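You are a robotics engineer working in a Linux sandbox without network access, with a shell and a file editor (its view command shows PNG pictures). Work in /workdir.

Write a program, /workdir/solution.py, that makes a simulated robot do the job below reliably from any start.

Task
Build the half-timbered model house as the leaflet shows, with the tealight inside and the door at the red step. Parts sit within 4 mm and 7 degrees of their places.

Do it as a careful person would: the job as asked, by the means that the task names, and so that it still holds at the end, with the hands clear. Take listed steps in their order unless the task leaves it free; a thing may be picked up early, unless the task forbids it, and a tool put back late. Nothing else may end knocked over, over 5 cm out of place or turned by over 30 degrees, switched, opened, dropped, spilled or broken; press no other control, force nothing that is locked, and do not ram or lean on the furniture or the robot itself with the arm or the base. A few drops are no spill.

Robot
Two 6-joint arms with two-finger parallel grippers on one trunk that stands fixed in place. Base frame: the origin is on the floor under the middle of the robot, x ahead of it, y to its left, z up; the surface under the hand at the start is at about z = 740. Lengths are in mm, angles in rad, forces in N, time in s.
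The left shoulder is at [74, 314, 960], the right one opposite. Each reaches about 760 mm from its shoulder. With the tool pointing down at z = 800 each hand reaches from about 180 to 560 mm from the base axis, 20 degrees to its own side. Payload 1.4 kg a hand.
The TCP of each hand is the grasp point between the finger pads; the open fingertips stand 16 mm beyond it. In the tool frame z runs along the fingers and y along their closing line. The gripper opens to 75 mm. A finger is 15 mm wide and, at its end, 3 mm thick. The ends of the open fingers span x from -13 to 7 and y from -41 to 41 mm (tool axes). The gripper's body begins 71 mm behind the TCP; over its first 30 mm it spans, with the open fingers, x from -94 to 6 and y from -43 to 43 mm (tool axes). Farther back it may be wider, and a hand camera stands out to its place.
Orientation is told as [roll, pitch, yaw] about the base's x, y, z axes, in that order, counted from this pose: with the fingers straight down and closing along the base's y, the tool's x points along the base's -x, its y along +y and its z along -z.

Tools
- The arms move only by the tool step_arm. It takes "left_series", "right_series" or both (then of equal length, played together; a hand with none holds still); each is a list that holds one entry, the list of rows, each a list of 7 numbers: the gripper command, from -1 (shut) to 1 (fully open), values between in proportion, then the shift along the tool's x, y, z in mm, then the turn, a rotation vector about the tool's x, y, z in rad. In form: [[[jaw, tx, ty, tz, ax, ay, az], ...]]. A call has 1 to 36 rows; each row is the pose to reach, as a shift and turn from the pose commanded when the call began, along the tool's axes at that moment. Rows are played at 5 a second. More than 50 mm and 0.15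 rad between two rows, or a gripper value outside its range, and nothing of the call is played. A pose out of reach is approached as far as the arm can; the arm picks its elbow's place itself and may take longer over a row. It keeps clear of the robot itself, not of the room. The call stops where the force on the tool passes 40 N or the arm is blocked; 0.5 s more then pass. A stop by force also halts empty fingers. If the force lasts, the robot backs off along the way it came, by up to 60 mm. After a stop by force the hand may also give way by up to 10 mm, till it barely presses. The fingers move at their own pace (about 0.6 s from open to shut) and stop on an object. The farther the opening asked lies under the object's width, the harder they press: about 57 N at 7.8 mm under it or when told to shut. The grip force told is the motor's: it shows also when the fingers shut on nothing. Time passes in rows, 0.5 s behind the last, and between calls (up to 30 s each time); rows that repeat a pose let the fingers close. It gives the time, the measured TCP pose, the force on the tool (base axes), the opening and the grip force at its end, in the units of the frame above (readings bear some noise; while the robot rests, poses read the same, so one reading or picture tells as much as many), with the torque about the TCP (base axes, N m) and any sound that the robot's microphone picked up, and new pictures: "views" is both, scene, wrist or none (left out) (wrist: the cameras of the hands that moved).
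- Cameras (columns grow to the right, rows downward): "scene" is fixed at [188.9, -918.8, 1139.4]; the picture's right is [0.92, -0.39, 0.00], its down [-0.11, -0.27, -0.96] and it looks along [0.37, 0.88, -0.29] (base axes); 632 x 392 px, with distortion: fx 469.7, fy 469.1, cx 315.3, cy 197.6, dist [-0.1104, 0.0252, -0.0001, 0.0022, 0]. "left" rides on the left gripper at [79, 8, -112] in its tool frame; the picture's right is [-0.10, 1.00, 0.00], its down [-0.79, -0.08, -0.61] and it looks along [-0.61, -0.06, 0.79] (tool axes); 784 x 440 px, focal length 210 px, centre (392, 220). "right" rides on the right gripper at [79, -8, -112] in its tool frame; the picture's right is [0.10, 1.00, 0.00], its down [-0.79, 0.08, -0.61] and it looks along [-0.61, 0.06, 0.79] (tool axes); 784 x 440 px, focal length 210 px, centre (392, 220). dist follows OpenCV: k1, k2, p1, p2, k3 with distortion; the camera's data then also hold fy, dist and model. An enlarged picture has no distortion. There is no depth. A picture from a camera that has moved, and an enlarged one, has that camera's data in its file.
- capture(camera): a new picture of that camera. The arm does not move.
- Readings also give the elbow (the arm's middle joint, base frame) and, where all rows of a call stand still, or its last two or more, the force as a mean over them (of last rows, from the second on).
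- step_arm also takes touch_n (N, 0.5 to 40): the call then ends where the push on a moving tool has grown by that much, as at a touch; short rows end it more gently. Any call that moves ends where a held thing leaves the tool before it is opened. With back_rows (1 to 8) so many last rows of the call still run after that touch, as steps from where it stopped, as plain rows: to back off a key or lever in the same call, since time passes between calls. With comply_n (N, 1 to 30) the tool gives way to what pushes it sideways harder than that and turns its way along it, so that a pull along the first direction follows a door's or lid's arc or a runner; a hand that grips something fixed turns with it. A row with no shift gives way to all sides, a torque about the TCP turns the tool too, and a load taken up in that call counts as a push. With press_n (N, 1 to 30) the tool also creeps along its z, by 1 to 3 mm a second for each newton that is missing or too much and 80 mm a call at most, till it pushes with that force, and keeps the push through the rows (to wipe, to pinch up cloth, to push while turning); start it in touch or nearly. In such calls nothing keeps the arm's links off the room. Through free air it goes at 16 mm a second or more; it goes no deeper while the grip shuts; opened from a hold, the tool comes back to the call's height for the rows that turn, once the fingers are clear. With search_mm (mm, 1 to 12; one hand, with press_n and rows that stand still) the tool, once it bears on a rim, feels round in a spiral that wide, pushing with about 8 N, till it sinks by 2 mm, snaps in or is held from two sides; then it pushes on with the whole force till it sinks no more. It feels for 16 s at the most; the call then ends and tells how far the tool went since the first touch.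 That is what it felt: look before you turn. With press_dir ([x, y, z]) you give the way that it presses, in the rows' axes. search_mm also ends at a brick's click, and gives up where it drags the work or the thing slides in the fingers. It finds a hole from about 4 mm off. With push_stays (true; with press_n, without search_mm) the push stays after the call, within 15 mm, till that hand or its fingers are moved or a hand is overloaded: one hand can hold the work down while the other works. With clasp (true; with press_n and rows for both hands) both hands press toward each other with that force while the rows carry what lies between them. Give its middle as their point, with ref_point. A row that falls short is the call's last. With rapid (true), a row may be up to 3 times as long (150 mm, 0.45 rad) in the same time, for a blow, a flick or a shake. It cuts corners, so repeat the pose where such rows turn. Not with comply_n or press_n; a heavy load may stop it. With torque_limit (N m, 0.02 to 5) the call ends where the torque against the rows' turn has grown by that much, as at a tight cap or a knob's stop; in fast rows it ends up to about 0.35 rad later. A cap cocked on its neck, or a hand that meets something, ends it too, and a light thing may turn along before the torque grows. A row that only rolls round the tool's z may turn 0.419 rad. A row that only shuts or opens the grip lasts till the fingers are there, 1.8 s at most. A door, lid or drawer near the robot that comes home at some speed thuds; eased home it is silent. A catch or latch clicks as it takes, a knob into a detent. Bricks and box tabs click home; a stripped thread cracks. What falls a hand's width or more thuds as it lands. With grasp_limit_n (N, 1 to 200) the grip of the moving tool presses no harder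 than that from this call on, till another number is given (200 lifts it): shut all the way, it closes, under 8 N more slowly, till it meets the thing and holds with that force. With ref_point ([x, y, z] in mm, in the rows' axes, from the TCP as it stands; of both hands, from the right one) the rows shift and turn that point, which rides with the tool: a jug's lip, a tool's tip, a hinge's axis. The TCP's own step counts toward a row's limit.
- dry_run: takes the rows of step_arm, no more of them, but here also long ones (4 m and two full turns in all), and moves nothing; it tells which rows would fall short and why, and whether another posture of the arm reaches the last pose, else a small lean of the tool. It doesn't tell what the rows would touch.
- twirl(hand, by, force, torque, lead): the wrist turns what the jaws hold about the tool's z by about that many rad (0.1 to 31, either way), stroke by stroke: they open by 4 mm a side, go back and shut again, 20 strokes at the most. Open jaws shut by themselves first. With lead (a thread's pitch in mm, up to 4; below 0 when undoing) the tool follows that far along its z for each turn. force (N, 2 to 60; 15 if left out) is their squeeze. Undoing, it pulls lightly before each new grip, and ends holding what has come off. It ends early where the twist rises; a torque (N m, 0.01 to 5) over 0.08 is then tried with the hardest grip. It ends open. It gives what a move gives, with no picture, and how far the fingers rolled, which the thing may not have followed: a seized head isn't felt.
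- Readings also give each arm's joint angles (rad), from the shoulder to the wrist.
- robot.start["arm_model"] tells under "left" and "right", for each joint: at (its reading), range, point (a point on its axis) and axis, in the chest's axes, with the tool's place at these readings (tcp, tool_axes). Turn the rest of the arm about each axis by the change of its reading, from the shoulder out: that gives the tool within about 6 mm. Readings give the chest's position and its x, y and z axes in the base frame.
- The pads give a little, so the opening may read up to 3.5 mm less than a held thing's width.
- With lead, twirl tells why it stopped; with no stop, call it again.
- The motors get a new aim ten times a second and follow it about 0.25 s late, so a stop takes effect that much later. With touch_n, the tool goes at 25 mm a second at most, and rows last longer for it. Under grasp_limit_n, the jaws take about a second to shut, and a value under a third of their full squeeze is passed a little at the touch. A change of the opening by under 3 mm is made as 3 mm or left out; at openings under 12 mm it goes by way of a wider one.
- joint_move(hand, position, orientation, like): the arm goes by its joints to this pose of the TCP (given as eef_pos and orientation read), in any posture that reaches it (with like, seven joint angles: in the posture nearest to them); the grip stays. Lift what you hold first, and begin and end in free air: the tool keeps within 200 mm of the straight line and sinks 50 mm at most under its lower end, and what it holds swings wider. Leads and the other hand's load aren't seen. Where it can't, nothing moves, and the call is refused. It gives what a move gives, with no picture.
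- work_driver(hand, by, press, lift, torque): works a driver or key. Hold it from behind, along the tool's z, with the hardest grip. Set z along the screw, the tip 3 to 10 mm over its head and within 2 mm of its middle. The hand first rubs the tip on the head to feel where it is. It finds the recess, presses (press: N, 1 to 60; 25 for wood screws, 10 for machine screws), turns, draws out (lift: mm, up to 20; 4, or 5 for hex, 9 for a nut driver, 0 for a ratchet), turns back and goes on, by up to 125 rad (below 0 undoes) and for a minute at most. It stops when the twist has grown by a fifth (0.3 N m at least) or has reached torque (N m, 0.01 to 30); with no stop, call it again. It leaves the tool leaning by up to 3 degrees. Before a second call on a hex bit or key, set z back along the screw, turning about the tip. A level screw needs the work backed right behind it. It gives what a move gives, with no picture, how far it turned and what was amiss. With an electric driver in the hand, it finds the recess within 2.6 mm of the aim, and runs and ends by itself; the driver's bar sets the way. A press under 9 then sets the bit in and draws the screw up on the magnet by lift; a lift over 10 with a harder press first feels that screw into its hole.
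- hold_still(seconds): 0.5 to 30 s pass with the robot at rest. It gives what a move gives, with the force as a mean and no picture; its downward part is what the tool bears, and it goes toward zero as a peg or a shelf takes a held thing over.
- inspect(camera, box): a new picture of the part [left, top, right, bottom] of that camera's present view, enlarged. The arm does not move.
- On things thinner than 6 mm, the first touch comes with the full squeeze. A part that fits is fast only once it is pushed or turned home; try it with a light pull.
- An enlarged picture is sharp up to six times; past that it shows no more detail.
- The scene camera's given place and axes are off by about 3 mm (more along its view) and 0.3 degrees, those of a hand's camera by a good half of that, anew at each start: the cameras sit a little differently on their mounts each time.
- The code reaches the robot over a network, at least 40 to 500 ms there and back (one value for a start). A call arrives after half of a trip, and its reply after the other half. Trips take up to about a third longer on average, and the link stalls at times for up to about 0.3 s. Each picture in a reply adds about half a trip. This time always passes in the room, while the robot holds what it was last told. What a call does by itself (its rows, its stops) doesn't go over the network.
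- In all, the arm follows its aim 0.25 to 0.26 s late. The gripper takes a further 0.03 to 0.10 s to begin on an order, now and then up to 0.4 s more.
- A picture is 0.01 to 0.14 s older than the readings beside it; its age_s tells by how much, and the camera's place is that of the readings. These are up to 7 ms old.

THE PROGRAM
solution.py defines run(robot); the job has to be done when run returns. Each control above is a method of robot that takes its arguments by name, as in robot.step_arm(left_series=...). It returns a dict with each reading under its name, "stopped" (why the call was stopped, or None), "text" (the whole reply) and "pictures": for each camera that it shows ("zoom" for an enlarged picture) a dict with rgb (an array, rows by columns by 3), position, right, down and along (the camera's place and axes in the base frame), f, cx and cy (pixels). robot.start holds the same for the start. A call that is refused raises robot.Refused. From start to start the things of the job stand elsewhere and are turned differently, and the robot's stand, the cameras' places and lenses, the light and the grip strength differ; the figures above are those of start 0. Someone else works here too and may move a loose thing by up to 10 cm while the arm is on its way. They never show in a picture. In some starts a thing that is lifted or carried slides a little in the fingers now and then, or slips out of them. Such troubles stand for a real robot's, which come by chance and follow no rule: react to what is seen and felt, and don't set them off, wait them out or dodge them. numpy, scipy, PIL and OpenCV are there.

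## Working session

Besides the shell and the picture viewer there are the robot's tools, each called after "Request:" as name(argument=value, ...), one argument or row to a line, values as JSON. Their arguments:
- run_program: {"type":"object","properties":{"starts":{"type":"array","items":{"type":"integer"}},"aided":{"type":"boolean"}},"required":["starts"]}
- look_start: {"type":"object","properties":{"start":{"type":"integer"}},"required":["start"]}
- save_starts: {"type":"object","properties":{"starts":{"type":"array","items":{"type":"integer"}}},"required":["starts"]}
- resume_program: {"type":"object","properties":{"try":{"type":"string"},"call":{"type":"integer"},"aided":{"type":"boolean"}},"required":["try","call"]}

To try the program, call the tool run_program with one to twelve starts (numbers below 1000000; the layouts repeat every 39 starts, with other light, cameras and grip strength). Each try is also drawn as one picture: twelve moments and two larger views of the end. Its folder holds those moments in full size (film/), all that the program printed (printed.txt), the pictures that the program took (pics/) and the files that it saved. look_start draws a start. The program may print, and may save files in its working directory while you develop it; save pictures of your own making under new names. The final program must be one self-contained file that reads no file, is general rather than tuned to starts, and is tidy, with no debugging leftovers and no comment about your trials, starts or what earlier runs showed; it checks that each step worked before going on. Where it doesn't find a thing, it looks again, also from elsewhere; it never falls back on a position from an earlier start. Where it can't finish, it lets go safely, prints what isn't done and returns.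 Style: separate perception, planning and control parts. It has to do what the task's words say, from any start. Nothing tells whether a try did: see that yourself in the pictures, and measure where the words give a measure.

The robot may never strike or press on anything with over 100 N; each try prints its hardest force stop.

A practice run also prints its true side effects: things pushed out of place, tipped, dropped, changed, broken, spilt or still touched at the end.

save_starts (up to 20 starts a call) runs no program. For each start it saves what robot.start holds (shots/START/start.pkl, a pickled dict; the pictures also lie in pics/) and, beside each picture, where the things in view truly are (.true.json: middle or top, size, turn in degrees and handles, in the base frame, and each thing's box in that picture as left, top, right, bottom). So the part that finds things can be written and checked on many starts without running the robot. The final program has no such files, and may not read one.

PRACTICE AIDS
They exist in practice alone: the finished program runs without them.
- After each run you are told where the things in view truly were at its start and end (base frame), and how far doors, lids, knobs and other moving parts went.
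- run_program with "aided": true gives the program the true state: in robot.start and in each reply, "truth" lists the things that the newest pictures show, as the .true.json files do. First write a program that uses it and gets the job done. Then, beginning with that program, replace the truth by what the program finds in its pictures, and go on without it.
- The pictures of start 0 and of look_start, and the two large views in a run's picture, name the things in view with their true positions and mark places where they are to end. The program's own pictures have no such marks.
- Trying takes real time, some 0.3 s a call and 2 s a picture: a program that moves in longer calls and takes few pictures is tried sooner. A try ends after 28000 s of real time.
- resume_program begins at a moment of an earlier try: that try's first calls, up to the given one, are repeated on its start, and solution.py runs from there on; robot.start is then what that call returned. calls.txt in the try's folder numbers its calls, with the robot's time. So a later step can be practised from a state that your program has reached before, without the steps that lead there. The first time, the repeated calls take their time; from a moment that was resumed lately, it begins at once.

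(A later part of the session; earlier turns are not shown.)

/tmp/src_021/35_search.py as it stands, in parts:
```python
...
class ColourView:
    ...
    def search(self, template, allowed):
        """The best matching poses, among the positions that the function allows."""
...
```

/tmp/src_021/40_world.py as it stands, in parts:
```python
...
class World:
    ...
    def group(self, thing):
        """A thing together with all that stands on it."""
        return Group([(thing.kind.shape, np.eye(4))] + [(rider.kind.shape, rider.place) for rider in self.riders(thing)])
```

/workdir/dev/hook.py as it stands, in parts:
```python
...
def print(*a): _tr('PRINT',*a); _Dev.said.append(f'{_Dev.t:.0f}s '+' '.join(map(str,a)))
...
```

```bash
cd /workdir; for s in 149 127 150 135; do echo "== $s"; grep -E "SHOVE|TAKE|SET|PRINT|SEARCH|FOUND|STOPPED" runs/021_start$s/trace.txt | grep -v SHOVED | cut -c1-110 | uniq -f2 | awk '/roof/{f=1} f' | head -n 22; done
```

```text
== 149
1451.7 c769 SHOVE roof half left (730,251,745 y-170) -> (719,313,745 y168) lean 30
1493.9 c789 SHOVE roof half left (735,300,745 y158) -> (711,242,745 y-179) lean 40
1530.0 c809 SHOVE roof half left (734,253,745 y-164) -> (716,313,745 y174) lean 40
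1561.5 c828 SHOVE roof half left (739,298,745 y165) -> (721,238,745 y-173) lean 40
1593.3 c848 SHOVE roof half left (744,253,745 y-160) -> (722,312,745 y178) lean 40
1623.3 c867 SHOVE roof half left (746,297,745 y169) -> (737,268,745 y179) lean 40
1657.6 c886 SHOVE roof half left (747,272,745 y-175) -> (741,302,745 y174) lean 40
1686.1 c904 SHOVE roof half left (751,297,745 y171) -> (740,235,745 y-167) lean 40
1718.6 c923 SHOVE roof half left (760,250,745 y-153) -> (732,306,745 y-176) lean 46
1754.0 c943 SHOVE roof half left (746,301,745 y179) -> (742,271,745 y-171) lean 30
1787.5 c962 SHOVE roof half left (750,275,745 y-165) -> (739,303,745 y-175) lean 40
1816.1 c980 SHOVE roof half left (750,298,745 y-179) -> (746,328,745 y170) lean 40
1845.3 c998 SHOVE roof half left (755,320,745 y166) -> (739,259,745 y-172) lean 40
1877.5 c1017SHOVE roof half left (760,274,745 y-159) -> (737,333,745 y179) lean 46
1911.1 c1036SHOVE roof half left (759,317,745 y170) -> (748,255,745 y-168) lean 40
1939.7 c1054SHOVE roof half left (766,272,745 y-155) -> (739,329,745 y-177) lean 46
1977.1 c1075SHOVE roof half left (753,326,745 y171) -> (743,263,745 y-166) lean 40
2012.7 c1095SHOVE roof half left (761,280,745 y-156) -> (735,338,745 y-178) lean 46
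2044.2 c1114SHOVE roof half left (758,323,745 y172) -> (748,261,745 y-166) lean 40
2072.3 c1132SHOVE roof half left (767,278,745 y-153) -> (738,334,745 y-175) lean 46
2106.0 c1151SHOVE roof half left (754,328,745 y177) -> (751,265,745 y-160) lean 40
2140.9 c1171SHOVE roof half left (767,285,745 y-149) -> (734,339,745 y-171) lean 51
== 127
1222.7 c660 TAKE roof half right (547,-302,745 y11) cost 1.7 lean 50 slack 0 grip [0.0 -4.7 19.0] cpu 239
1242.2 c669 SET roof half (377,-45,900 y155) cost 0.7 lean 5 
1269.6 c684 SHOVE roof half left (774,184,745 y38) -> (751,253,745 y21) lean 60
1309.3 c705 SHOVE roof half left (765,245,745 y5) -> (760,274,745 y-6) lean 40
1338.4 c724 SHOVE roof half left (769,267,745 y-12) -> (756,206,745 y10) lean 40
1373.7 c744 SHOVE roof half left (775,218,745 y19) -> (754,277,745 y-3) lean 51
1411.0 c764 SHOVE roof half left (770,266,744 y-13) -> (756,205,744 y9) lean 40
1445.6 c784 SHOVE roof half left (774,215,744 y18) -> (754,275,744 y-5) lean 51
1478.9 c804 SHOVE roof half left (772,265,744 y-16) -> (754,204,744 y6) lean 46
1512.2 c824 SHOVE roof half left (770,210,744 y14) -> (754,271,744 y-8) lean 46
1543.8 c843 SHOVE roof half left (768,260,744 y-18) -> (748,201,744 y4) lean 46
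1577.8 c863 SHOVE roof half left (767,211,744 y13) -> (753,273,744 y-10) lean 46
1609.5 c882 SHOVE roof half left (769,260,744 y-21) -> (746,202,745 y1) lean 46
1646.1 c903 SHOVE roof half left (767,212,744 y10) -> (755,274,745 y-12) lean 46
1678.5 c922 SHOVE roof half left (769,259,744 y-24) -> (743,201,745 y-2) lean 46
1712.7 c942 SHOVE roof half left (765,210,745 y8) -> (756,272,745 y-15) lean 46
1745.7 c961 SHOVE roof half left (774,261,744 y-24) -> (747,204,745 y-2) lean 46
1774.6 c981 SHOVE roof half left (774,212,744 y5) -> (768,275,745 y-18) lean 46
1808.0 c1001SHOVE roof half left (782,260,744 y-27) -> (753,204,745 y-5) lean 51
1840.7 c1021SHOVE roof half left (778,210,744 y5) -> (773,273,745 y-18) lean 46
1874.9 c1042SHOVE roof half left (788,258,744 y-27) -> (759,202,745 y-5) lean 51
1908.2 c1062SHOVE roof half left (783,211,744 y5) -> (778,274,745 y-17) lean 50
== 150
1324.0 c731 TAKE roof half right (591,-228,745 y-91) cost 0.2 lean 20 slack 0 grip [0.0 -4.7 16.5] cpu 277
1347.3 c743 SET roof half (348,-18,899 y-6) cost 0.5 lean 65 
1375.6 c758 SHOVE roof half left (746,323,745 y28) -> (716,379,745 y5) lean 40
1413.2 c778 SHOVE roof half left (735,367,745 y-7) -> (727,304,745 y16) lean 30
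1445.3 c798 SHOVE roof half left (742,320,745 y27) -> (712,376,745 y5) lean 40
1470.0 c816 SHOVE roof half left (736,366,745 y-3) -> (731,336,745 y8) lean 30
1498.9 c835 SHOVE roof half left (741,340,745 y10) -> (729,268,745 y-7) lean 55
1513.5 c843 PRINT Setback: the left arm can't reach that far.
1513.5 c843 SHOVE roof half left (746,341,745 y10) -> (738,369,745 y-0) lean 40
1540.8 c862 SHOVE roof half left (742,363,745 y-4) -> (737,334,745 y7) lean 40
1571.9 c882 SHOVE roof half left (747,339,745 y12) -> (734,400,745 y-10) lean 40
1605.3 c901 SHOVE roof half left (751,391,745 y-19) -> (730,331,745 y3) lean 46
1631.8 c920 SHOVE roof half left (755,341,745 y12) -> (742,403,745 y-11) lean 40
1660.1 c940 SHOVE roof half left (763,393,745 y-24) -> (737,335,745 y-1) lean 51
1691.4 c958 SHOVE roof half left (757,341,745 y11) -> (750,383,745 y-15) lean 30
1719.8 c976 SHOVE roof half left (763,376,745 y-17) -> (744,315,745 y6) lean 46
1749.7 c995 SHOVE roof half left (765,328,745 y15) -> (749,389,745 y-8) lean 40
1785.8 c1016SHOVE roof half left (765,382,745 y-21) -> (742,323,745 y2) lean 46
1821.7 c1036SHOVE roof half left (762,331,745 y10) -> (750,394,745 y-13) lean 40
1848.8 c1054SHOVE roof half left (768,386,745 y-22) -> (744,328,745 y0) lean 51
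1876.2 c1073SHOVE roof half left (765,334,745 y10) -> (759,375,745 y-16) lean 30
1905.0 c1092SHOVE roof half left (773,370,745 y-20) -> (751,311,745 y2) lean 51
== 135
1174.4 c585 TAKE roof half right (537,-128,745 y-112) cost 0.1 lean 10 slack 0 grip [0.0 -4.7 16.5] cpu 231
1198.5 c595 SET roof half (350,98,899 y-60) cost 0.2 lean 54 
1226.5 c609 SHOVE roof half left (759,459,745 y13) -> (750,487,745 y2) lean 40
1271.2 c630 SHOVE roof half left (757,481,745 y-1) -> (755,418,745 y21) lean 46
1304.8 c649 SHOVE roof half left (775,435,745 y31) -> (742,488,745 y9) lean 51
1338.4 c668 SHOVE roof half left (759,486,745 y-4) -> (754,423,745 y18) lean 51
1372.6 c687 SHOVE roof half left (770,434,745 y28) -> (740,490,745 y6) lean 51
1407.8 c707 SHOVE roof half left (757,486,745 y-6) -> (750,423,745 y17) lean 51
1443.5 c726 SHOVE roof half left (769,436,745 y24) -> (743,493,745 y2) lean 46
1483.8 c746 SHOVE roof half left (759,490,745 y-11) -> (746,428,745 y11) lean 51
1520.4 c767 SHOVE roof half left (766,439,745 y19) -> (745,498,745 y-3) lean 46
1563.5 c787 SHOVE roof half left (757,494,745 y-14) -> (742,432,745 y9) lean 51
1599.2 c807 SHOVE roof half left (757,439,745 y18) -> (737,499,745 y-4) lean 40
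1635.5 c828 SHOVE roof half left (752,494,745 y-17) -> (733,434,745 y6) lean 54
1671.5 c848 SHOVE roof half left (755,446,745 y17) -> (743,473,745 y6) lean 40
1704.9 c867 SHOVE roof half left (753,467,745 y1) -> (754,404,745 y23) lean 46
1740.7 c886 SHOVE roof half left (771,417,745 y33) -> (737,469,745 y11) lean 51
1771.8 c905 SHOVE roof half left (755,467,745 y0) -> (755,404,745 y23) lean 46
1809.1 c926 SHOVE roof half left (772,419,745 y33) -> (738,472,745 y10) lean 51
1844.3 c946 SHOVE roof half left (756,470,745 y-3) -> (752,407,745 y20) lean 46
1879.8 c966 SHOVE roof half left (769,422,745 y30) -> (738,476,745 y8) lean 51
1923.3 c986 SHOVE roof half left (756,472,745 y-5) -> (751,410,745 y17) lean 46
```

```bash
cd /workdir && ls runs/021_start121/film | head -20; python - <<'E'
import cv2,glob,numpy as np
im=cv2.imread('/workdir/runs/021_start121/film.png'); print(im.shape)
for f in sorted(glob.glob('/workdir/runs/021_start121/film/*'))[-3:]: print(f,cv2.imread(f).shape)
E
```

```text
00_0s.png
01_51s.png
02_93s.png
03_146s.png
04_210s.png
05_299s.png
06_417s.png
07_577s.png
08_798s.png
09_935s.png
10_1099s.png
11_1264s.png
(1000, 1280, 3)
/workdir/runs/021_start121/film/09_935s.png (400, 640, 3)
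/workdir/runs/021_start121/film/10_1099s.png (400, 640, 3)
/workdir/runs/021_start121/film/11_1264s.png (400, 640, 3)
```

```bash
cd /workdir && cat src/60_control.py; cat dev/shoves.py; cat dev/hook.py
```

```text
# ======================================================================
# Control: moving the soft arms along planned ways
# ======================================================================

ROW_SHIFT, ROW_TURN, MOST_ROWS = 44.0, 0.13, 36
STIFFNESS = np.array([76.0, 80.0, 70.0, 10.5, 10.0, 10.0]) * 1000  # N mm for one rad
FRICTION = np.array([4.5, 15.0, 9.0, 5.0, 9.0, 8.0]) / 1000  # how far a joint lags its command
SHAKE = np.array([6.0, 16.0, -13.0, 8.0, 10.0, 8.0]) / 1000  # just frees every joint
DYING_SHAKE = np.array([2.2, -2.0, 1.8, -1.6, 1.4, -1.2, 1.0, 0.0])[:, None] * SHAKE
STRAIGHT_ELBOW = 0.34
STRETCHED = 0.8  # from this angle of the shoulder on, the arm swings for a while after a move
HARDEST_PUSH = 14.0


class Trouble(Exception):
    """A step didn't go as planned."""


class Missing(Trouble):
    def __init__(self, thing):
        super().__init__(f"the {thing.kind.name} isn't where it was")
        self.thing = thing


def read_pose(reply, name):
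    return pose(reply[name + "_eef_pos"], Rotation.from_euler("xyz", reply[name + "_orientation"]).as_matrix() @ FINGERS_DOWN)


def paced(path, side, pace):
    """Picks rows from a dense path of joint angles, easing in and out; at pace 1 they are the longest allowed."""
    tools = forward(path, side)
    shifts = np.linalg.norm(np.diff(tools[:, :3, 3], axis=0), axis=1)
    turns = np.linalg.norm(np.diff(tools[:, :3, :3], axis=0), axis=(1, 2)) * ROOT_HALF
    effort = np.r_[0, np.cumsum(np.maximum(shifts / ROW_SHIFT, turns / ROW_TURN) + 1e-9)]
    for count in itertools.count(1):
        steps = np.minimum(pace, 0.35 * np.minimum(np.arange(1, count + 1), np.arange(count, 0, -1)))
        if steps.sum() >= effort[-1]:
            marks = np.cumsum(steps) / steps.sum() * effort[-1]
            return np.stack([np.interp(marks, effort, column) for column in path.T], 1)


def against_friction(start, rows):
    """Leads each joint by its lag, in the direction in which it is about to move."""
    before, after = np.vstack([start, start, rows])[:len(rows)], np.vstack([rows, rows[-1], rows[-1]])[2:]
    return rows + FRICTION * np.clip((after - before) / (0.3 * FRICTION), -1, 1)


def push_lead(joints, side, force, point=(0, 0, 0)):
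    """How far the commands have to lead the joints for a point on the tool to push with a force."""
    lever = forward(joints, side)[:3, :3] @ point
    return tool_jacobian(joints, side).T @ np.r_[force, np.cross(lever, force)] / STIFFNESS


class Arm:
    """Commands one arm. Rows are joint angles as the motors read them; poses are true ones."""

    def __init__(self, robot, world, hand):
        self.robot, self.world, self.hand = robot, world, hand
        self.command, self.command_known, self.resting = None, False, True
        self.jaw, self.support = FULL_OPENING, 0.4 * UP  # the force that makes up for the arm's sag
        self.take_in(robot.start)

    def take_in(self, reply):
        name = self.hand.name
        self.posture = reply[name + "_joint angles"]
        self.world.take_readings(self.hand, joints_for(read_pose(reply, name), self.hand.side), reply[name + "_width"])

    def take_command(self):
        """Makes the present pose the commanded one, from which all rows count."""
        self.command = forward(self.hand.read_joints, self.hand.side)
        angles = Rotation.from_matrix(self.command[:3, :3] @ FINGERS_DOWN).as_euler("xyz")
        with contextlib.suppress(self.robot.Refused):
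            self.take_in(self.robot.joint_move(hand=self.hand.name, position=self.command[:3, 3].tolist(),
                                               orientation=angles.tolist(), like=self.posture))
            self.command_known = True

    def send(self, tools, jaws, **options):
        """Has the tool go through poses as they are read, in as few calls as the limits allow."""
        while tools:
            series, last = [], self.command
            while tools and len(series) < MOST_ROWS and gap(self.command, last)[1] < 2.4:
                share = 1 / max(1.0, *np.divide(gap(last, tools[0]), (49.0, 0.147)))
                self.jaw = jaws[0] if share < 1 else jaws.pop(0)
                last = blend(last, tools[0], share) if share < 1 else tools.pop(0)
                series.append([float(2 * self.jaw / FULL_OPENING - 1), *pose_twist(inverse(self.command) @ last).tolist()])
            try:
                reply = self.robot.step_arm(**{self.hand.name + "_series": [series]}, **options)
            except self.robot.Refused as refusal:
                raise Trouble(f"a move of the {self.hand.name} arm was refused: {refusal}") from None
            self.command = last
            self.take_in(reply)
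            self.resting = self.hand.joints[1] < STRETCHED and np.linalg.norm(reply[self.hand.name + "_force"]) < 4
            if reply["stopped"] or "out of reach" in reply["text"]:
                self.command, self.command_known = read_pose(reply, self.hand.name), False
                raise Trouble(f"the {self.hand.name} arm stopped: {reply['stopped'] or 'out of reach'}")

    def come_to_rest(self):
        """Waits till the arm has stopped swinging, since a picture is older than its readings."""
        for _ in range(6):
            if not self.resting:
                before = self.hand.pose
                self.take_in(self.robot.hold_still(seconds=0.5))
                self.resting = gap(before, self.hand.pose)[0] < 1.0

    def play(self, rows, jaws=None):
        if not self.command_known:
            self.take_command()
        side, force = self.hand.side, self.support + UP * sum(thing.kind.weight for thing in self.world.riders(self.hand))
        rows = np.array([row + push_lead(row, side, force) for row in rows])
        rows[:, 2] = np.maximum(rows[:, 2], STRAIGHT_ELBOW)
        self.send(list(forward(rows, side)), [self.jaw] * len(rows) if jaws is None else jaws)

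    def rows_for(self, tools):
        rows = self.hand.reading_for(joints_for(tools, self.hand.side))
        if joint_room(rows).min() < -0.05:
            raise Trouble(f"the {self.hand.name} arm can't reach that far")
        return rows

    def travel(self, corners, opening=None):
        """Follows a path of true joint angles through free air."""
        path = np.vstack([np.linspace(a, b, 40) for a, b in zip(corners, corners[1:])])
        rows = paced(self.hand.reading_for(path), self.hand.side, 1.0)
        rows = np.vstack([against_friction(self.hand.read_joints, rows), rows[-1]])
        half = len(rows) // 2
        self.play(rows, [self.jaw] * half + [self.jaw if opening is None else opening] * (len(rows) - half))

    def straight_rows(self, tools, pace):
        rows, at = [], self.hand.pose
        for tool in tools:
            path = self.rows_for(np.array([blend(at, tool, share) for share in np.linspace(0, 1, 12)]))
            rows.append(against_friction(path[0], paced(path, self.hand.side, pace)))
            at = tool
        return np.vstack(rows), path[-1]

    def glide(self, *tools, pace=0.35):
        """Moves the tool along straight lines."""
        rows, end = self.straight_rows(tools, pace)
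        self.play(np.vstack([rows, rows[-1], end]))

    def settle(self, tool, point=(0, 0, 0), within=1.0, pace=0.35, tries=3):
        """Brings a point on the tool to rest at its place, shaking the joints free of their friction."""
        rows, end = self.straight_rows([tool], pace)
        for attempt in range(tries):
            lead_in = rows if attempt == 0 and gap(self.hand.pose, tool)[0] > 6 else np.zeros((0, 6))
            self.play(np.vstack([lead_in, end + DYING_SHAKE]))
            miss = apply(tool, point) - apply(self.hand.pose, point)
            self.support = np.clip(self.support + 0.05 * miss.clip(-3, 3), -2, 2)
            if np.linalg.norm(miss) < within:
                break

    def press(self, tools, forces, point=(0, 0, 0)):
        """Goes through poses and pushes, one for each row, with shaking joints."""
        rows = self.rows_for(np.array(tools)) + [push_lead(self.hand.joints, self.hand.side, force, point) for force in forces]
        self.play(np.vstack([rows + 1.3 * SHAKE * (-1.0) ** np.arange(len(rows))[:, None], rows[-1]]))

    def push(self, tools, tip, force, down):
        """Pushes a load along a path with a point of the tool, and fits the force to how far that lags."""
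        self.press([blend(self.hand.pose, tools[0], share) for share in (0.3, 0.6, 0.9, 1, 1)],
                   np.outer([0, 0.2, 0.5, 0.8, 1], -down * UP), tip)
        applied = 0.0
        for before, tool in zip(tools, tools[1:]):
            way = unit((tool - before)[:3, 3] * (1, 1, 0))
            shares = np.linspace(0, 1, 4 + int(abs(force - applied) / 2))[1:]
            self.press([blend(before, tool, share) for share in shares],
                       np.outer(applied + shares * (force - applied), way) - down * UP, tip)
            lag = (apply(tool, tip) - apply(self.hand.pose, tip)) @ way
            applied, force = force, np.clip(force + 0.08 * np.clip(lag, -15, 15), 0, HARDEST_PUSH)

    def relax(self):
        self.play([self.hand.read_joints] * 2)

    def set_jaw(self, opening, **options):
        """Opens or shuts the fingers while the arm stays as it is."""
        self.send([self.command] * 2, [opening] * 2, **options)
def _build(j):
    for t in j.world.things:
        if t.support is None and t.kind.holds and t.known:
            for _ in range(4):
                c=min(x.least_cost() for x in j.planner.takings(t)); _tr('COST',t.kind.name,_f(t.pose),f'{c:.1f}')
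                sh=c>3 and plan_fetch(j.planner,t)
                if not sh: break
                j.attempt(j.carry_out,sh)
Job.build=_build
Job.finish=lambda j:None
# ---------------- development only: logging ----------------
import pickle as _pickle, time as _time, traceback as _tb, os as _os, builtins as _bi
class _P(_pickle.Pickler):
    def persistent_id(s,o): return o.name if isinstance(o,Kind) else '#'+o.__name__ if isinstance(o,type) and o.__module__==Kind.__module__ else None
class _Dev: t=0.0; n=0; pics=0; calls=[]; builder=None; out=None; snap=True; truth=None; said=[]
def _tr(*a):
    _Dev.out.write(f'{_Dev.t:6.1f} c{_Dev.n:<4d}'+' '.join(str(x) for x in a)+'\n'); _Dev.out.flush()
def print(*a): _tr('PRINT',*a); _Dev.said.append(f'{_Dev.t:.0f}s '+' '.join(map(str,a)))
def _v(x,d=1): return '['+' '.join(f'{a:.{d}f}' for a in x)+']'
def _tw(T): t=pose_twist(T); return _v(t[:3])+_v(t[3:]/DEG)
def _f(p): return '(%.0f,%.0f,%.0f y%.0f)'%(*p[:3,3],yaw_of(p)/DEG)
class _Proxy:
    def __init__(s,r): s._r=r; s.start=r.start; s.Refused=r.Refused
    def __getattr__(s,name):
        def call(**k):
            try: r=getattr(s._r,name)(**k)
            except s.Refused as e: _tr('REFUSED',name,e); raise
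            _Dev.n+=1; _Dev.t=r.get('time_s',_Dev.t)
            if r.get('truth'): _Dev.truth=r['truth']
            if r.get('stopped'): _tr('STOPPED',r['stopped'])
            snd=[l for l in r.get('text','').split('\n') if 'sound' in l.lower() or 'heard' in l.lower()]
            if snd: _tr('SOUND',snd)
            if name=='inspect': _Dev.last=r['pictures']['zoom']
            _Dev.calls.append(dict(n=_Dev.n,name=name,args=k,reply={a:b for a,b in r.items() if a!='pictures'}))
            return r
        return call
def _wrap(cls,name,before=None,after=None):
    f=getattr(cls,name)
    def g(*a,**k):
        if before: before(*a,**k)
        r=f(*a,**k)
        if after: after(r,*a,**k)
        return r
    setattr(cls,name,g)
def _snap(v,c,box):
    _Dev.pics+=1
    if _Dev.snap:
        _os.makedirs('snap',exist_ok=True); d=dict(_Dev.last); d['rgb']=cv2.imencode('.png',d['rgb'],[cv2.IMWRITE_PNG_COMPRESSION,1])[1]
        with open(f'snap/{_Dev.n:04d}.pkl','wb') as f: _P(f).dump((c.world,c.hand.name,d,_Dev.truth))
    _tr('  view',c.hand.name,f'zoom {v.picture.f/210:.1f}')
_wrap(Camera,'view',after=_snap)
_wrap(Arm,'send',after=lambda r,a,*x,**k:_Dev.calls[-1].update(side=a.hand.name,command=joints_for(a.command,a.hand.side),read=a.hand.read_joints,true=a.hand.joints,sag=a.support))
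def _fit(fit,s,v,t,cov=None):
    if _Dev.job.planner.ground is not None:
        _tr(f'    fit {t.kind.name} q{fit.quality:.2f} n{fit.count}',_tw(inverse(t.pose)@v.hand.camera.pose@fit.place),'' if cov is None else 'wide')
_wrap(Sight,'fit',after=_fit)
_wrap(Arm,'settle',after=lambda r,a,tool,point=(0,0,0),*x,**k:_tr('  settle miss',_v(apply(a.hand.pose,point)-apply(tool,point)),_v(rot_log(a.hand.pose[:3,:3]@tool[:3,:3].T)/DEG),'sag',_v(a.support)))
def _pressed(r,a,tools,force,point=(0,0,0)):
    rep=_Dev.calls[-1]['reply']; _Dev.calls[-1]['press']=force
    if not _Dev.job.crew.held(a.hand): _tr('  push',_v(force[-1]),'miss',_v(apply(a.hand.pose,point)-apply(tools[-1],point)),_v(rot_log(a.hand.pose[:3,:3]@tools[-1][:3,:3].T)/DEG,0),'F',rep[a.hand.name+'_force'])
_wrap(Arm,'press',after=_pressed)
_wrap(Insertion,'lower',after=lambda r,i,h,f=0:_tr('  press',len(h),f'to {h[-1]:.1f} f{f}',_tw(i.offset),'aim',_v(i.aside[:2]),_v(i.trim[:2]),'w',i.arm.hand.opening))
_wrap(Arm,'set_jaw',after=lambda r,a,o,**k:_tr('  jaw',f'{o:.0f} ->',a.hand.opening,'grip',_Dev.calls[-1]['reply'].get(a.hand.name+'_grasp_force')))
_wrap(Arm,'glide',after=lambda r,a,*t,**k:_tr('  glide miss',_v(a.hand.pose[:3,3]-t[-1][:3,3]),'w',a.hand.opening))
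_wrap(Arm,'travel',after=lambda r,a,c,*x,**k:_tr('  travel',a.hand.name,len(c),_v(a.hand.pose[:3,3],0),'w',a.hand.opening))
_wrap(Room,'route',after=lambda r,*a:r[1]>0 and _tr('  ROUTE DIP %.0f'%r[1]))
_wrap(Job,'__init__',after=lambda r,b,robot:setattr(_Dev,'job',b))
def _dump(name):
    j=_Dev.job; g=j.planner.ground; o,g.outlooks=g.outlooks,[]
    with open(name,'wb') as f: _P(f).dump((j.world,g))
    g.outlooks=o
def _surveyed(r,b):
    _tr('SURVEY',*[t.kind.name[:6]+_f(t.pose) for t in b.world.things if t.support is None]); _dump('world.pkl')
_wrap(Lookout,'survey',after=_surveyed)
_wrap(Lookout,'search',before=lambda l,t,*a:_tr('SEARCH',t.kind.name,_f(t.pose)),after=lambda r,l,t,*a:_tr('FOUND',t.kind.name,_f(t.pose),'up',_v(t.pose[2,:3])))
def _sh(b,s): _Dev.meant=s.thing.pose@s.path[-1]; _tr('SHOVE',s.thing.kind.name,s.hand.name,_f(s.thing.pose),'->',_f(_Dev.meant),f'lean {np.arccos(-s.tools[0][2,2])/DEG:.0f}')
_wrap(Builder,'shove',before=_sh,after=lambda r,b,s:_tr('SHOVED',_f(s.thing.pose),'off',_v((s.thing.pose-_Dev.meant)[:2,3],0),'%.0f'%(yaw_of(inverse(_Dev.meant)@s.thing.pose)/DEG)))
_wrap(Builder,'take',before=lambda b,t,k:_tr('TAKE',t.kind.name,k.hand.name,_f(t.pose),f'cost {k.cost:.1f} lean {np.arccos(-(t.pose@k.station)[2,2])/DEG:.0f} slack {gap(k.grip,k.station)[1]/DEG:.0f}','grip',_v(apply(k.grip,(0,0,PAD))),f'cpu {_time.process_time():.0f}'))
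_wrap(Builder,'set_down',before=lambda b,t,s:_tr('SET',t.kind.name,_f(s.goal.pose),f'cost {s.cost:.1f} lean {np.arccos(-(s.goal.pose@inverse(t.place))[2,2])/DEG:.0f}','' if s.goal.final else 'REST'),after=lambda r,b,t,s:_tr('DONE',t.kind.name,_tw(inverse(s.goal.pose)@t.pose)))
_wrap(Lookout,'sight_work',after=lambda r,b,h,t,g,*a:_tr('  work',_tw(inverse(b.world.seat_pose(t.kind,g))@t.pose),'seat',_v((inverse(g.pose)@b.world.seat_pose(t.kind,g))[:2,3]),'sd',_v(np.sqrt(np.diag(b.world.doubt(t,g.support)))*[1,1,1,57,57,57],2)))
def _state(j,*a):
    """the state before each move, for resume_program"""
    _os.makedirs('state',exist_ok=True); g=j.planner.ground; o,g.outlooks=g.outlooks,[]
    arms={h.name:{k:v for k,v in vars(a).items() if k not in('robot','world','hand')} for h,a in j.crew.arms.items()}
    cams={h.name:(c.mount,c.full.f,c.full.centre,c.full.size) for h,c in j.crew.cameras.items()}
    with open(f'state/{_Dev.n:04d}.pkl','wb') as f: _P(f).dump((j.world,g if _Dev.ground_saved!=len(o) else None,j.planner.waiting,arms,cams))
    _Dev.ground_saved=len(o); g.outlooks=o
_Dev.ground_saved=False
_wrap(Job,'attempt',before=_state)
_run=run
def run(robot):
    _Dev.out=open('trace.txt','w')
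    try: _run(_Proxy(robot))
    except Exception: _tr(_tb.format_exc()); _Dev.said.append(_tb.format_exc()[-400:])
    finally:
        _pickle.dump(_Dev.calls,open('calls.pkl','wb'))
        _tr('END'); _bi.print(f'built {sum(t.built for t in _Dev.job.world.things)} t {_Dev.t:.0f} pics {_Dev.pics} cpu {_time.process_time():.0f}',' | '.join(_Dev.said).replace('Setback: the ','')[-330:])
```

```bash
cd /workdir && cat > dev/ends.py <<'E'
import cv2,glob,sys,numpy as np
run=sys.argv[1]; ims=[]
for d in [f'/workdir/runs/{run}_start{s}' for s in sys.argv[2:]] or sorted(glob.glob(f'/workdir/runs/{run}_start*')):
    im=cv2.imread(d+'/film.png')[600:1000]; im=cv2.resize(im,None,fx=.75,fy=.75,interpolation=cv2.INTER_AREA); cv2.putText(im,d.split('start')[1],(5,290),0,1,(0,255,255),2); ims.append(im)
if len(ims)%2: ims.append(0*ims[0])
cv2.imwrite('/workdir/v/m.png',np.vstack([np.hstack(ims[k:k+2]) for k in range(0,len(ims),2)]))
E
python dev/ends.py 021 121 143 148 137 125 141 154 155; for s in 121 143 148 137 125 141 154 155; do grep -E "DONE (ridge|roof|chimney)" runs/021_start$s/trace.txt | tail -n 3 | cut -c14- | tr '\n' ' '; echo; done
```

```text
ONE roof half [0.6 0.2 0.3][-0.1 0.4 0.3] ONE roof half [0.4 0.8 -0.4][-0.0 0.5 0.2] ONE chimney [0.0 0.5 0.1][0.3 0.2 0.4] 
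ONE roof half [-0.1 -1.0 0.0][0.0 0.0 -0.8] ONE roof half [-1.5 -0.2 0.6][0.1 0.2 0.3] ONE chimney [1.0 -0.4 0.2][-0.4 0.2 0.8] 
ONE roof half [3.1 2.1 0.0][0.0 0.0 -0.3] ONE roof half [-0.3 0.5 0.1][0.3 -0.1 0.0] ONE chimney [-0.2 1.8 0.2][0.0 0.3 -1.3] 
ONE roof half [0.8 2.3 0.0][0.0 0.0 0.1] ONE roof half [2.0 -0.0 0.7][-0.3 -0.0 -0.6] ONE chimney [1.7 0.5 0.0][-0.0 -0.4 -0.4] 
ONE roof half [-0.8 0.3 0.4][0.2 0.0 0.1] ONE roof half [1.7 0.6 0.1][0.2 -0.1 -0.1] ONE chimney [0.6 -2.5 0.0][-0.5 0.1 0.2] 
ONE roof half [-1.3 -0.6 0.0][0.0 0.0 -0.0] ONE roof half [-1.2 -0.2 0.7][0.0 0.1 0.3] ONE chimney [-1.9 -1.3 0.3][-0.1 0.3 -1.0] 
ONE roof half [-4.1 1.8 0.0][0.0 0.0 -0.1] ONE roof half [0.4 -0.2 0.4][0.5 -0.1 0.0] ONE chimney [-0.7 -0.9 -0.1][-0.1 -0.1 -1.5] 
ONE roof half [0.1 0.4 -0.2][0.1 0.5 0.2] ONE roof half [-1.3 0.3 0.1][0.1 0.3 0.5] ONE chimney [-0.3 -0.2 0.2][-0.7 0.1 0.2] 
```

View /workdir/v/m.png

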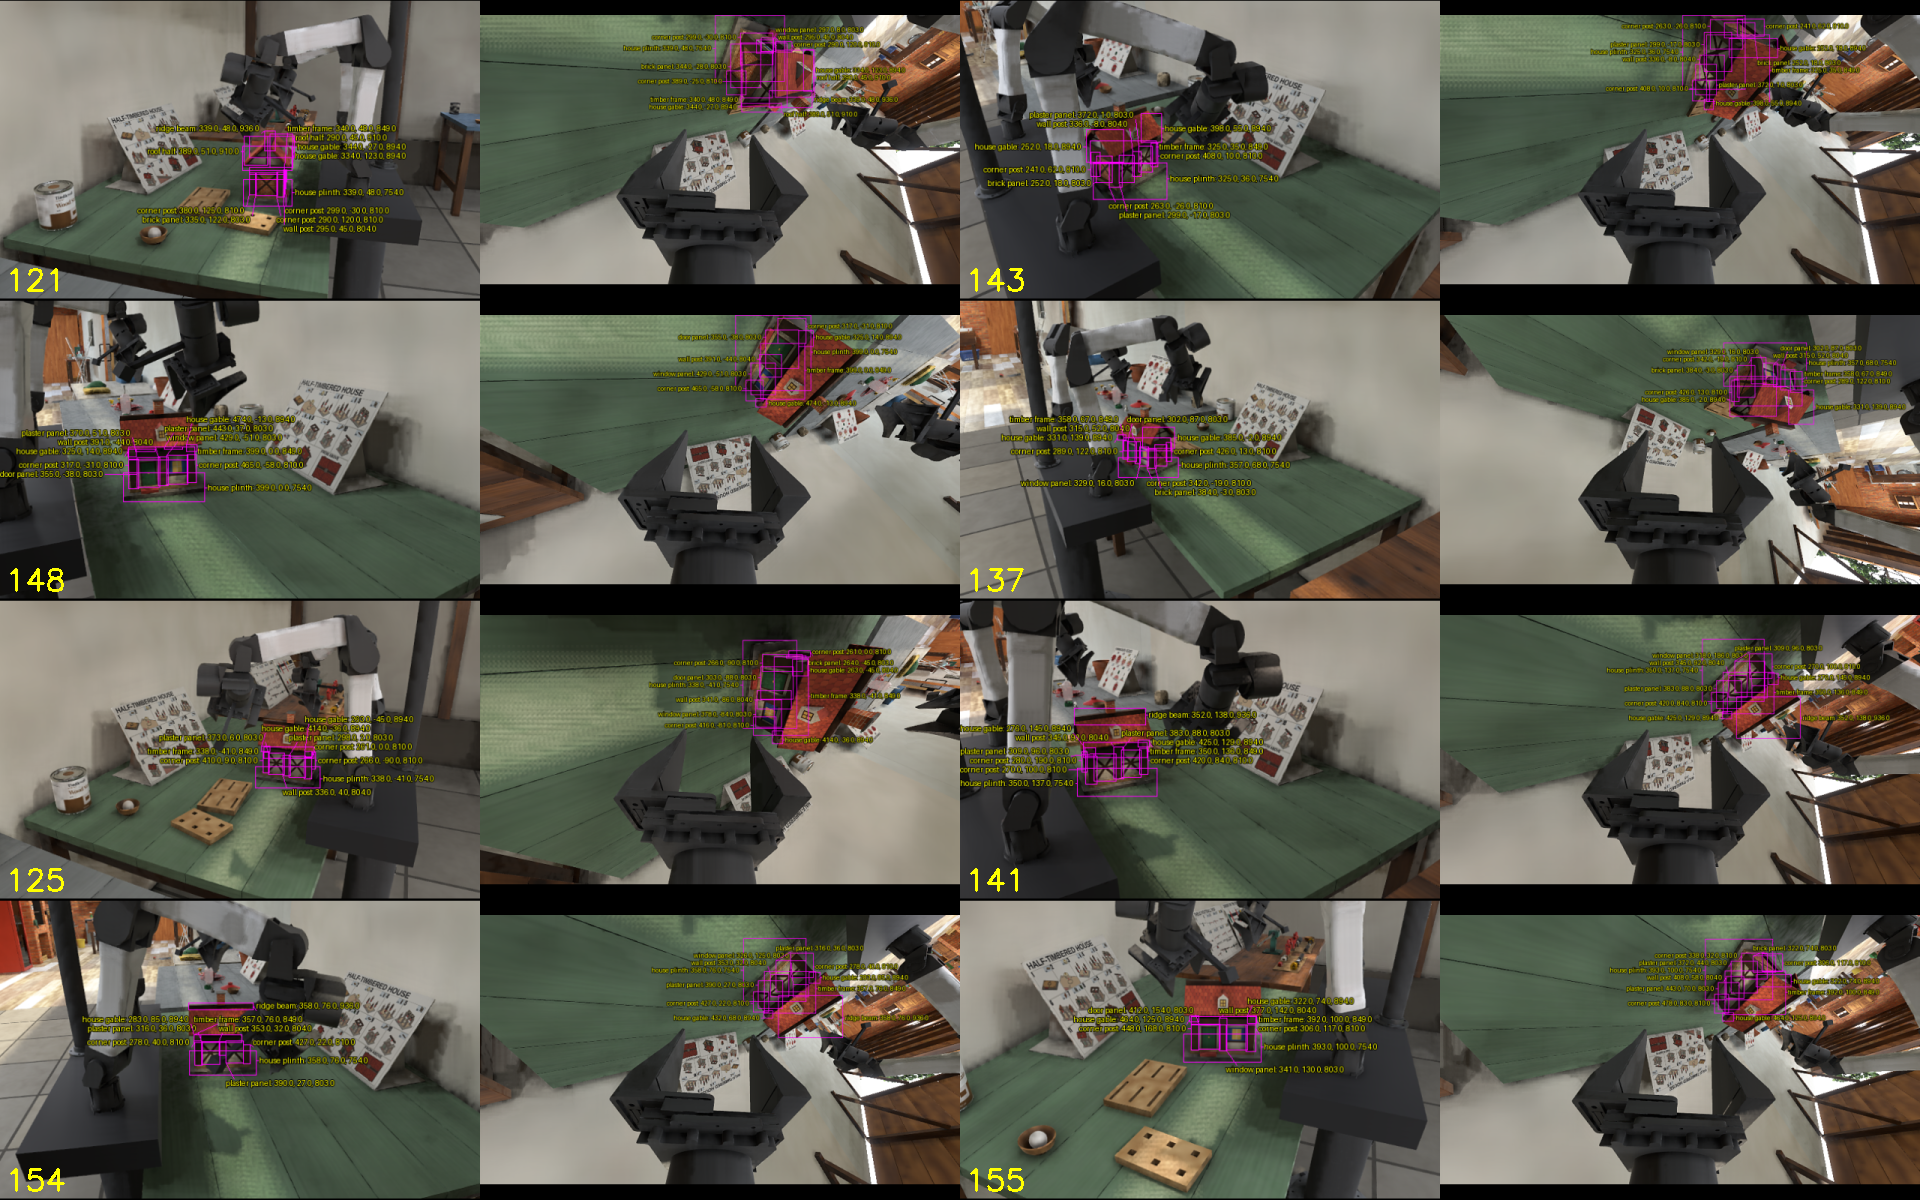

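```bash
cd /workdir && cat > dev/shovestat.py <<'E'
import re,glob,sys,numpy as np,collections
D=collections.defaultdict(list)
for f in sorted(glob.glob(f'/workdir/runs/{sys.argv[1]}_start*/trace.txt')):
    last=None
    for l in open(f):
        m=re.search(r'SHOVE (.*) (left|right) \((.*?),(.*?),.*? y(.*?)\) -> \((.*?),(.*?),.*? y(.*?)\) lean (\d+)',l)
        if m: last=m
        n=re.search(r'SHOVED \((.*?),(.*?),.*? y(.*?)\)',l)
        if n and last:
            a=[float(x) for x in last.groups()[2:]]; b=[float(x) for x in n.groups()]; w=lambda x:(x+180)%360-180
            r=np.exp(-1j*np.radians(a[2])); p=(complex(a[3],a[4])-complex(a[0],a[1]))*r; q=(complex(b[0],b[1])-complex(a[0],a[1]))*r
            D[last.group(1)].append((f.split('/')[3],p,w(a[5]-a[2]),q,w(b[2]-a[2]),a[6])); last=None
for k,v in D.items():
    print(k,len(v))
    for x in v[::max(1,len(v)//int(sys.argv[2]))]: print('  %s plan %4.0f %4.0f %4.0f  real %4.0f %4.0f %4.0f lean %d'%(x[0],x[1].real,x[1].imag,x[2],x[3].real,x[3].imag,x[4],x[5]))
E
python dev/shovestat.py '0[12][891]' 14
```

```text
plinth 135
  018_start40 plan   -4  -68   17  real  -10  -69   22 lean 0
  018_start42 plan  -81  -12   -7  real  -69   -9   -5 lean 0
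  018_start45 plan  -81  -11   -6  real  -66   -9   -5 lean 0
  018_start50 plan   37   -7    3  real   28   -6    4 lean 0
  018_start52 plan   29    3   -8  real   16    4   -5 lean 0
  019_start59 plan  -30   -4   -9  real  -22   -4   -7 lean 0
  019_start70 plan  -76   22  -10  real    2   -0    0 lean 10
  019_start71 plan    3  -25  -10  real    3  -16   -5 lean 0
  019_start81 plan  -37    7    3  real  -30    5    2 lean 0
  019_start86 plan  -62   -2  -18  real  -50   -8  -13 lean 0
  021_start127 plan  -77  -23    9  real  -65  -12    9 lean 0
  021_start137 plan  -38   -6   -3  real  -24   -6   -2 lean 0
  021_start141 plan   76   22   10  real   42    7    5 lean 0
  021_start149 plan   -3  -25   10  real   -3   -9    4 lean 20
  021_start150 plan  -63    2   18  real  -25   10    9 lean 0
gable 6
  018_start41 plan  -18    3  -16  real  -15    2  -16 lean 51
  018_start41 plan    1  -40    0  real   -1  -39    3 lean 46
  018_start41 plan    0  -39    0  real    2  -38    3 lean 51
  018_start41 plan    1  -40    0  real    3  -41    3 lean 51
  018_start41 plan   -0  -40    0  real    1  -38    2 lean 55
  019_start80 plan  -18   -2   17  real  -16   -4   15 lean 57
roof half 127
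  018_start42 plan    2   20   13  real   -2   16   15 lean 10
  019_start74 plan    1   63   22  real  -16   42   34 lean 40
  021_start127 plan   -1  -62   22  real   14  -47   31 lean 46
  021_start127 plan    1   63  -23  real   14   47  -32 lean 46
  021_start127 plan    1  -41   26  real   14    4   41 lean 51
  021_start135 plan   -1   63  -22  real    9   55  -33 lean 46
  021_start135 plan   -1  -63   23  real   15  -47   33 lean 46
  021_start135 plan    1   63  -23  real   11   46  -35 lean 46
  021_start149 plan    0  -63  -22  real  -17  -41  -31 lean 40
  021_start149 plan    0  -63  -22  real  -14  -41  -31 lean 46
  021_start149 plan    4   29   10  real   -5   24   13 lean 40
  021_start150 plan   -0  -64   23  real   13  -46   34 lean 30
  021_start150 plan    1   43  -26  real   13   33  -28 lean 30
  021_start150 plan   -1  -63   22  real   17  -44   36 lean 51
  021_start150 plan   -2   19  -12  real    8  -15  -29 lean 51
ridge beam 23
  018_start50 plan   41    0    0  real   39    6   -1 lean 40
  018_start50 plan  -39    1    0  real  -35   -5    0 lean 40
  018_start50 plan   40    0    0  real   37    3   -2 lean 40
  018_start50 plan  -39   -1    0  real  -35   -3    3 lean 40
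  018_start50 plan   40   -1    0  real   35    0   -2 lean 40
  018_start50 plan  -39    0    0  real  -36   -3    1 lean 40
  018_start50 plan   41    1    0  real   38    1   -2 lean 39
  018_start50 plan  -40   -0    0  real  -36   -2    2 lean 40
  018_start50 plan   41   -0    0  real   36   -0   -1 lean 40
  018_start50 plan  -39    0    0  real  -35   -2    2 lean 40
  018_start50 plan   40   -1    0  real   36    1   -3 lean 39
  018_start50 plan  -39   -1    0  real  -36   -4    3 lean 40
  018_start50 plan   41   -1    0  real   37    1   -2 lean 39
  018_start50 plan  -40    0    0  real  -36   -1    2 lean 40
  018_start50 plan   40   -1    0  real   36    0   -2 lean 40
  018_start50 plan  -40    0    0  real  -36   -2    2 lean 40
  018_start50 plan   40    0    0  real   37    2   -2 lean 39
  018_start50 plan  -41   -1    0  real  -37   -1    2 lean 40
  018_start50 plan   40   -1    0  real   38   -0   -2 lean 39
  018_start50 plan  -39    0    0  real  -38   -3    1 lean 40
  018_start50 plan   40    0    0  real   38    1   -1 lean 39
  018_start50 plan  -39    0    0  real  -37   -2    2 lean 40
  018_start50 plan  -41    1    0  real  -37   -4    1 lean 40
tealight 12
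  019_start43 plan  -11  -45    0  real   -5  -47    0 lean 20
  019_start65 plan   21    5    0  real   17    4    0 lean 36
  019_start70 plan   -1   46    0  real   18   36    1 lean 50
  019_start70 plan  -32   33    0  real  -31   37    0 lean 50
  019_start84 plan  -24  -40    0  real   -2  -41    0 lean 54
  021_start121 plan  -24  -40    0  real  -24  -40    0 lean 20
  021_start143 plan  -15  -16    0  real  -12  -13    0 lean 36
  021_start148 plan  -33   33    0  real   -7   33    7 lean 50
  021_start148 plan  -33   34    0  real  -17   39    0 lean 50
  021_start149 plan   46   12    0  real   18   29  124 lean 60
  021_start149 plan    0  -46    0  real   10  -44    0 lean 62
  021_start149 plan   33  -33    0  real   19  -33    0 lean 62
chimney 1
  019_start74 plan   40  -14  -37  real   40  -11  -27 lean 51
```

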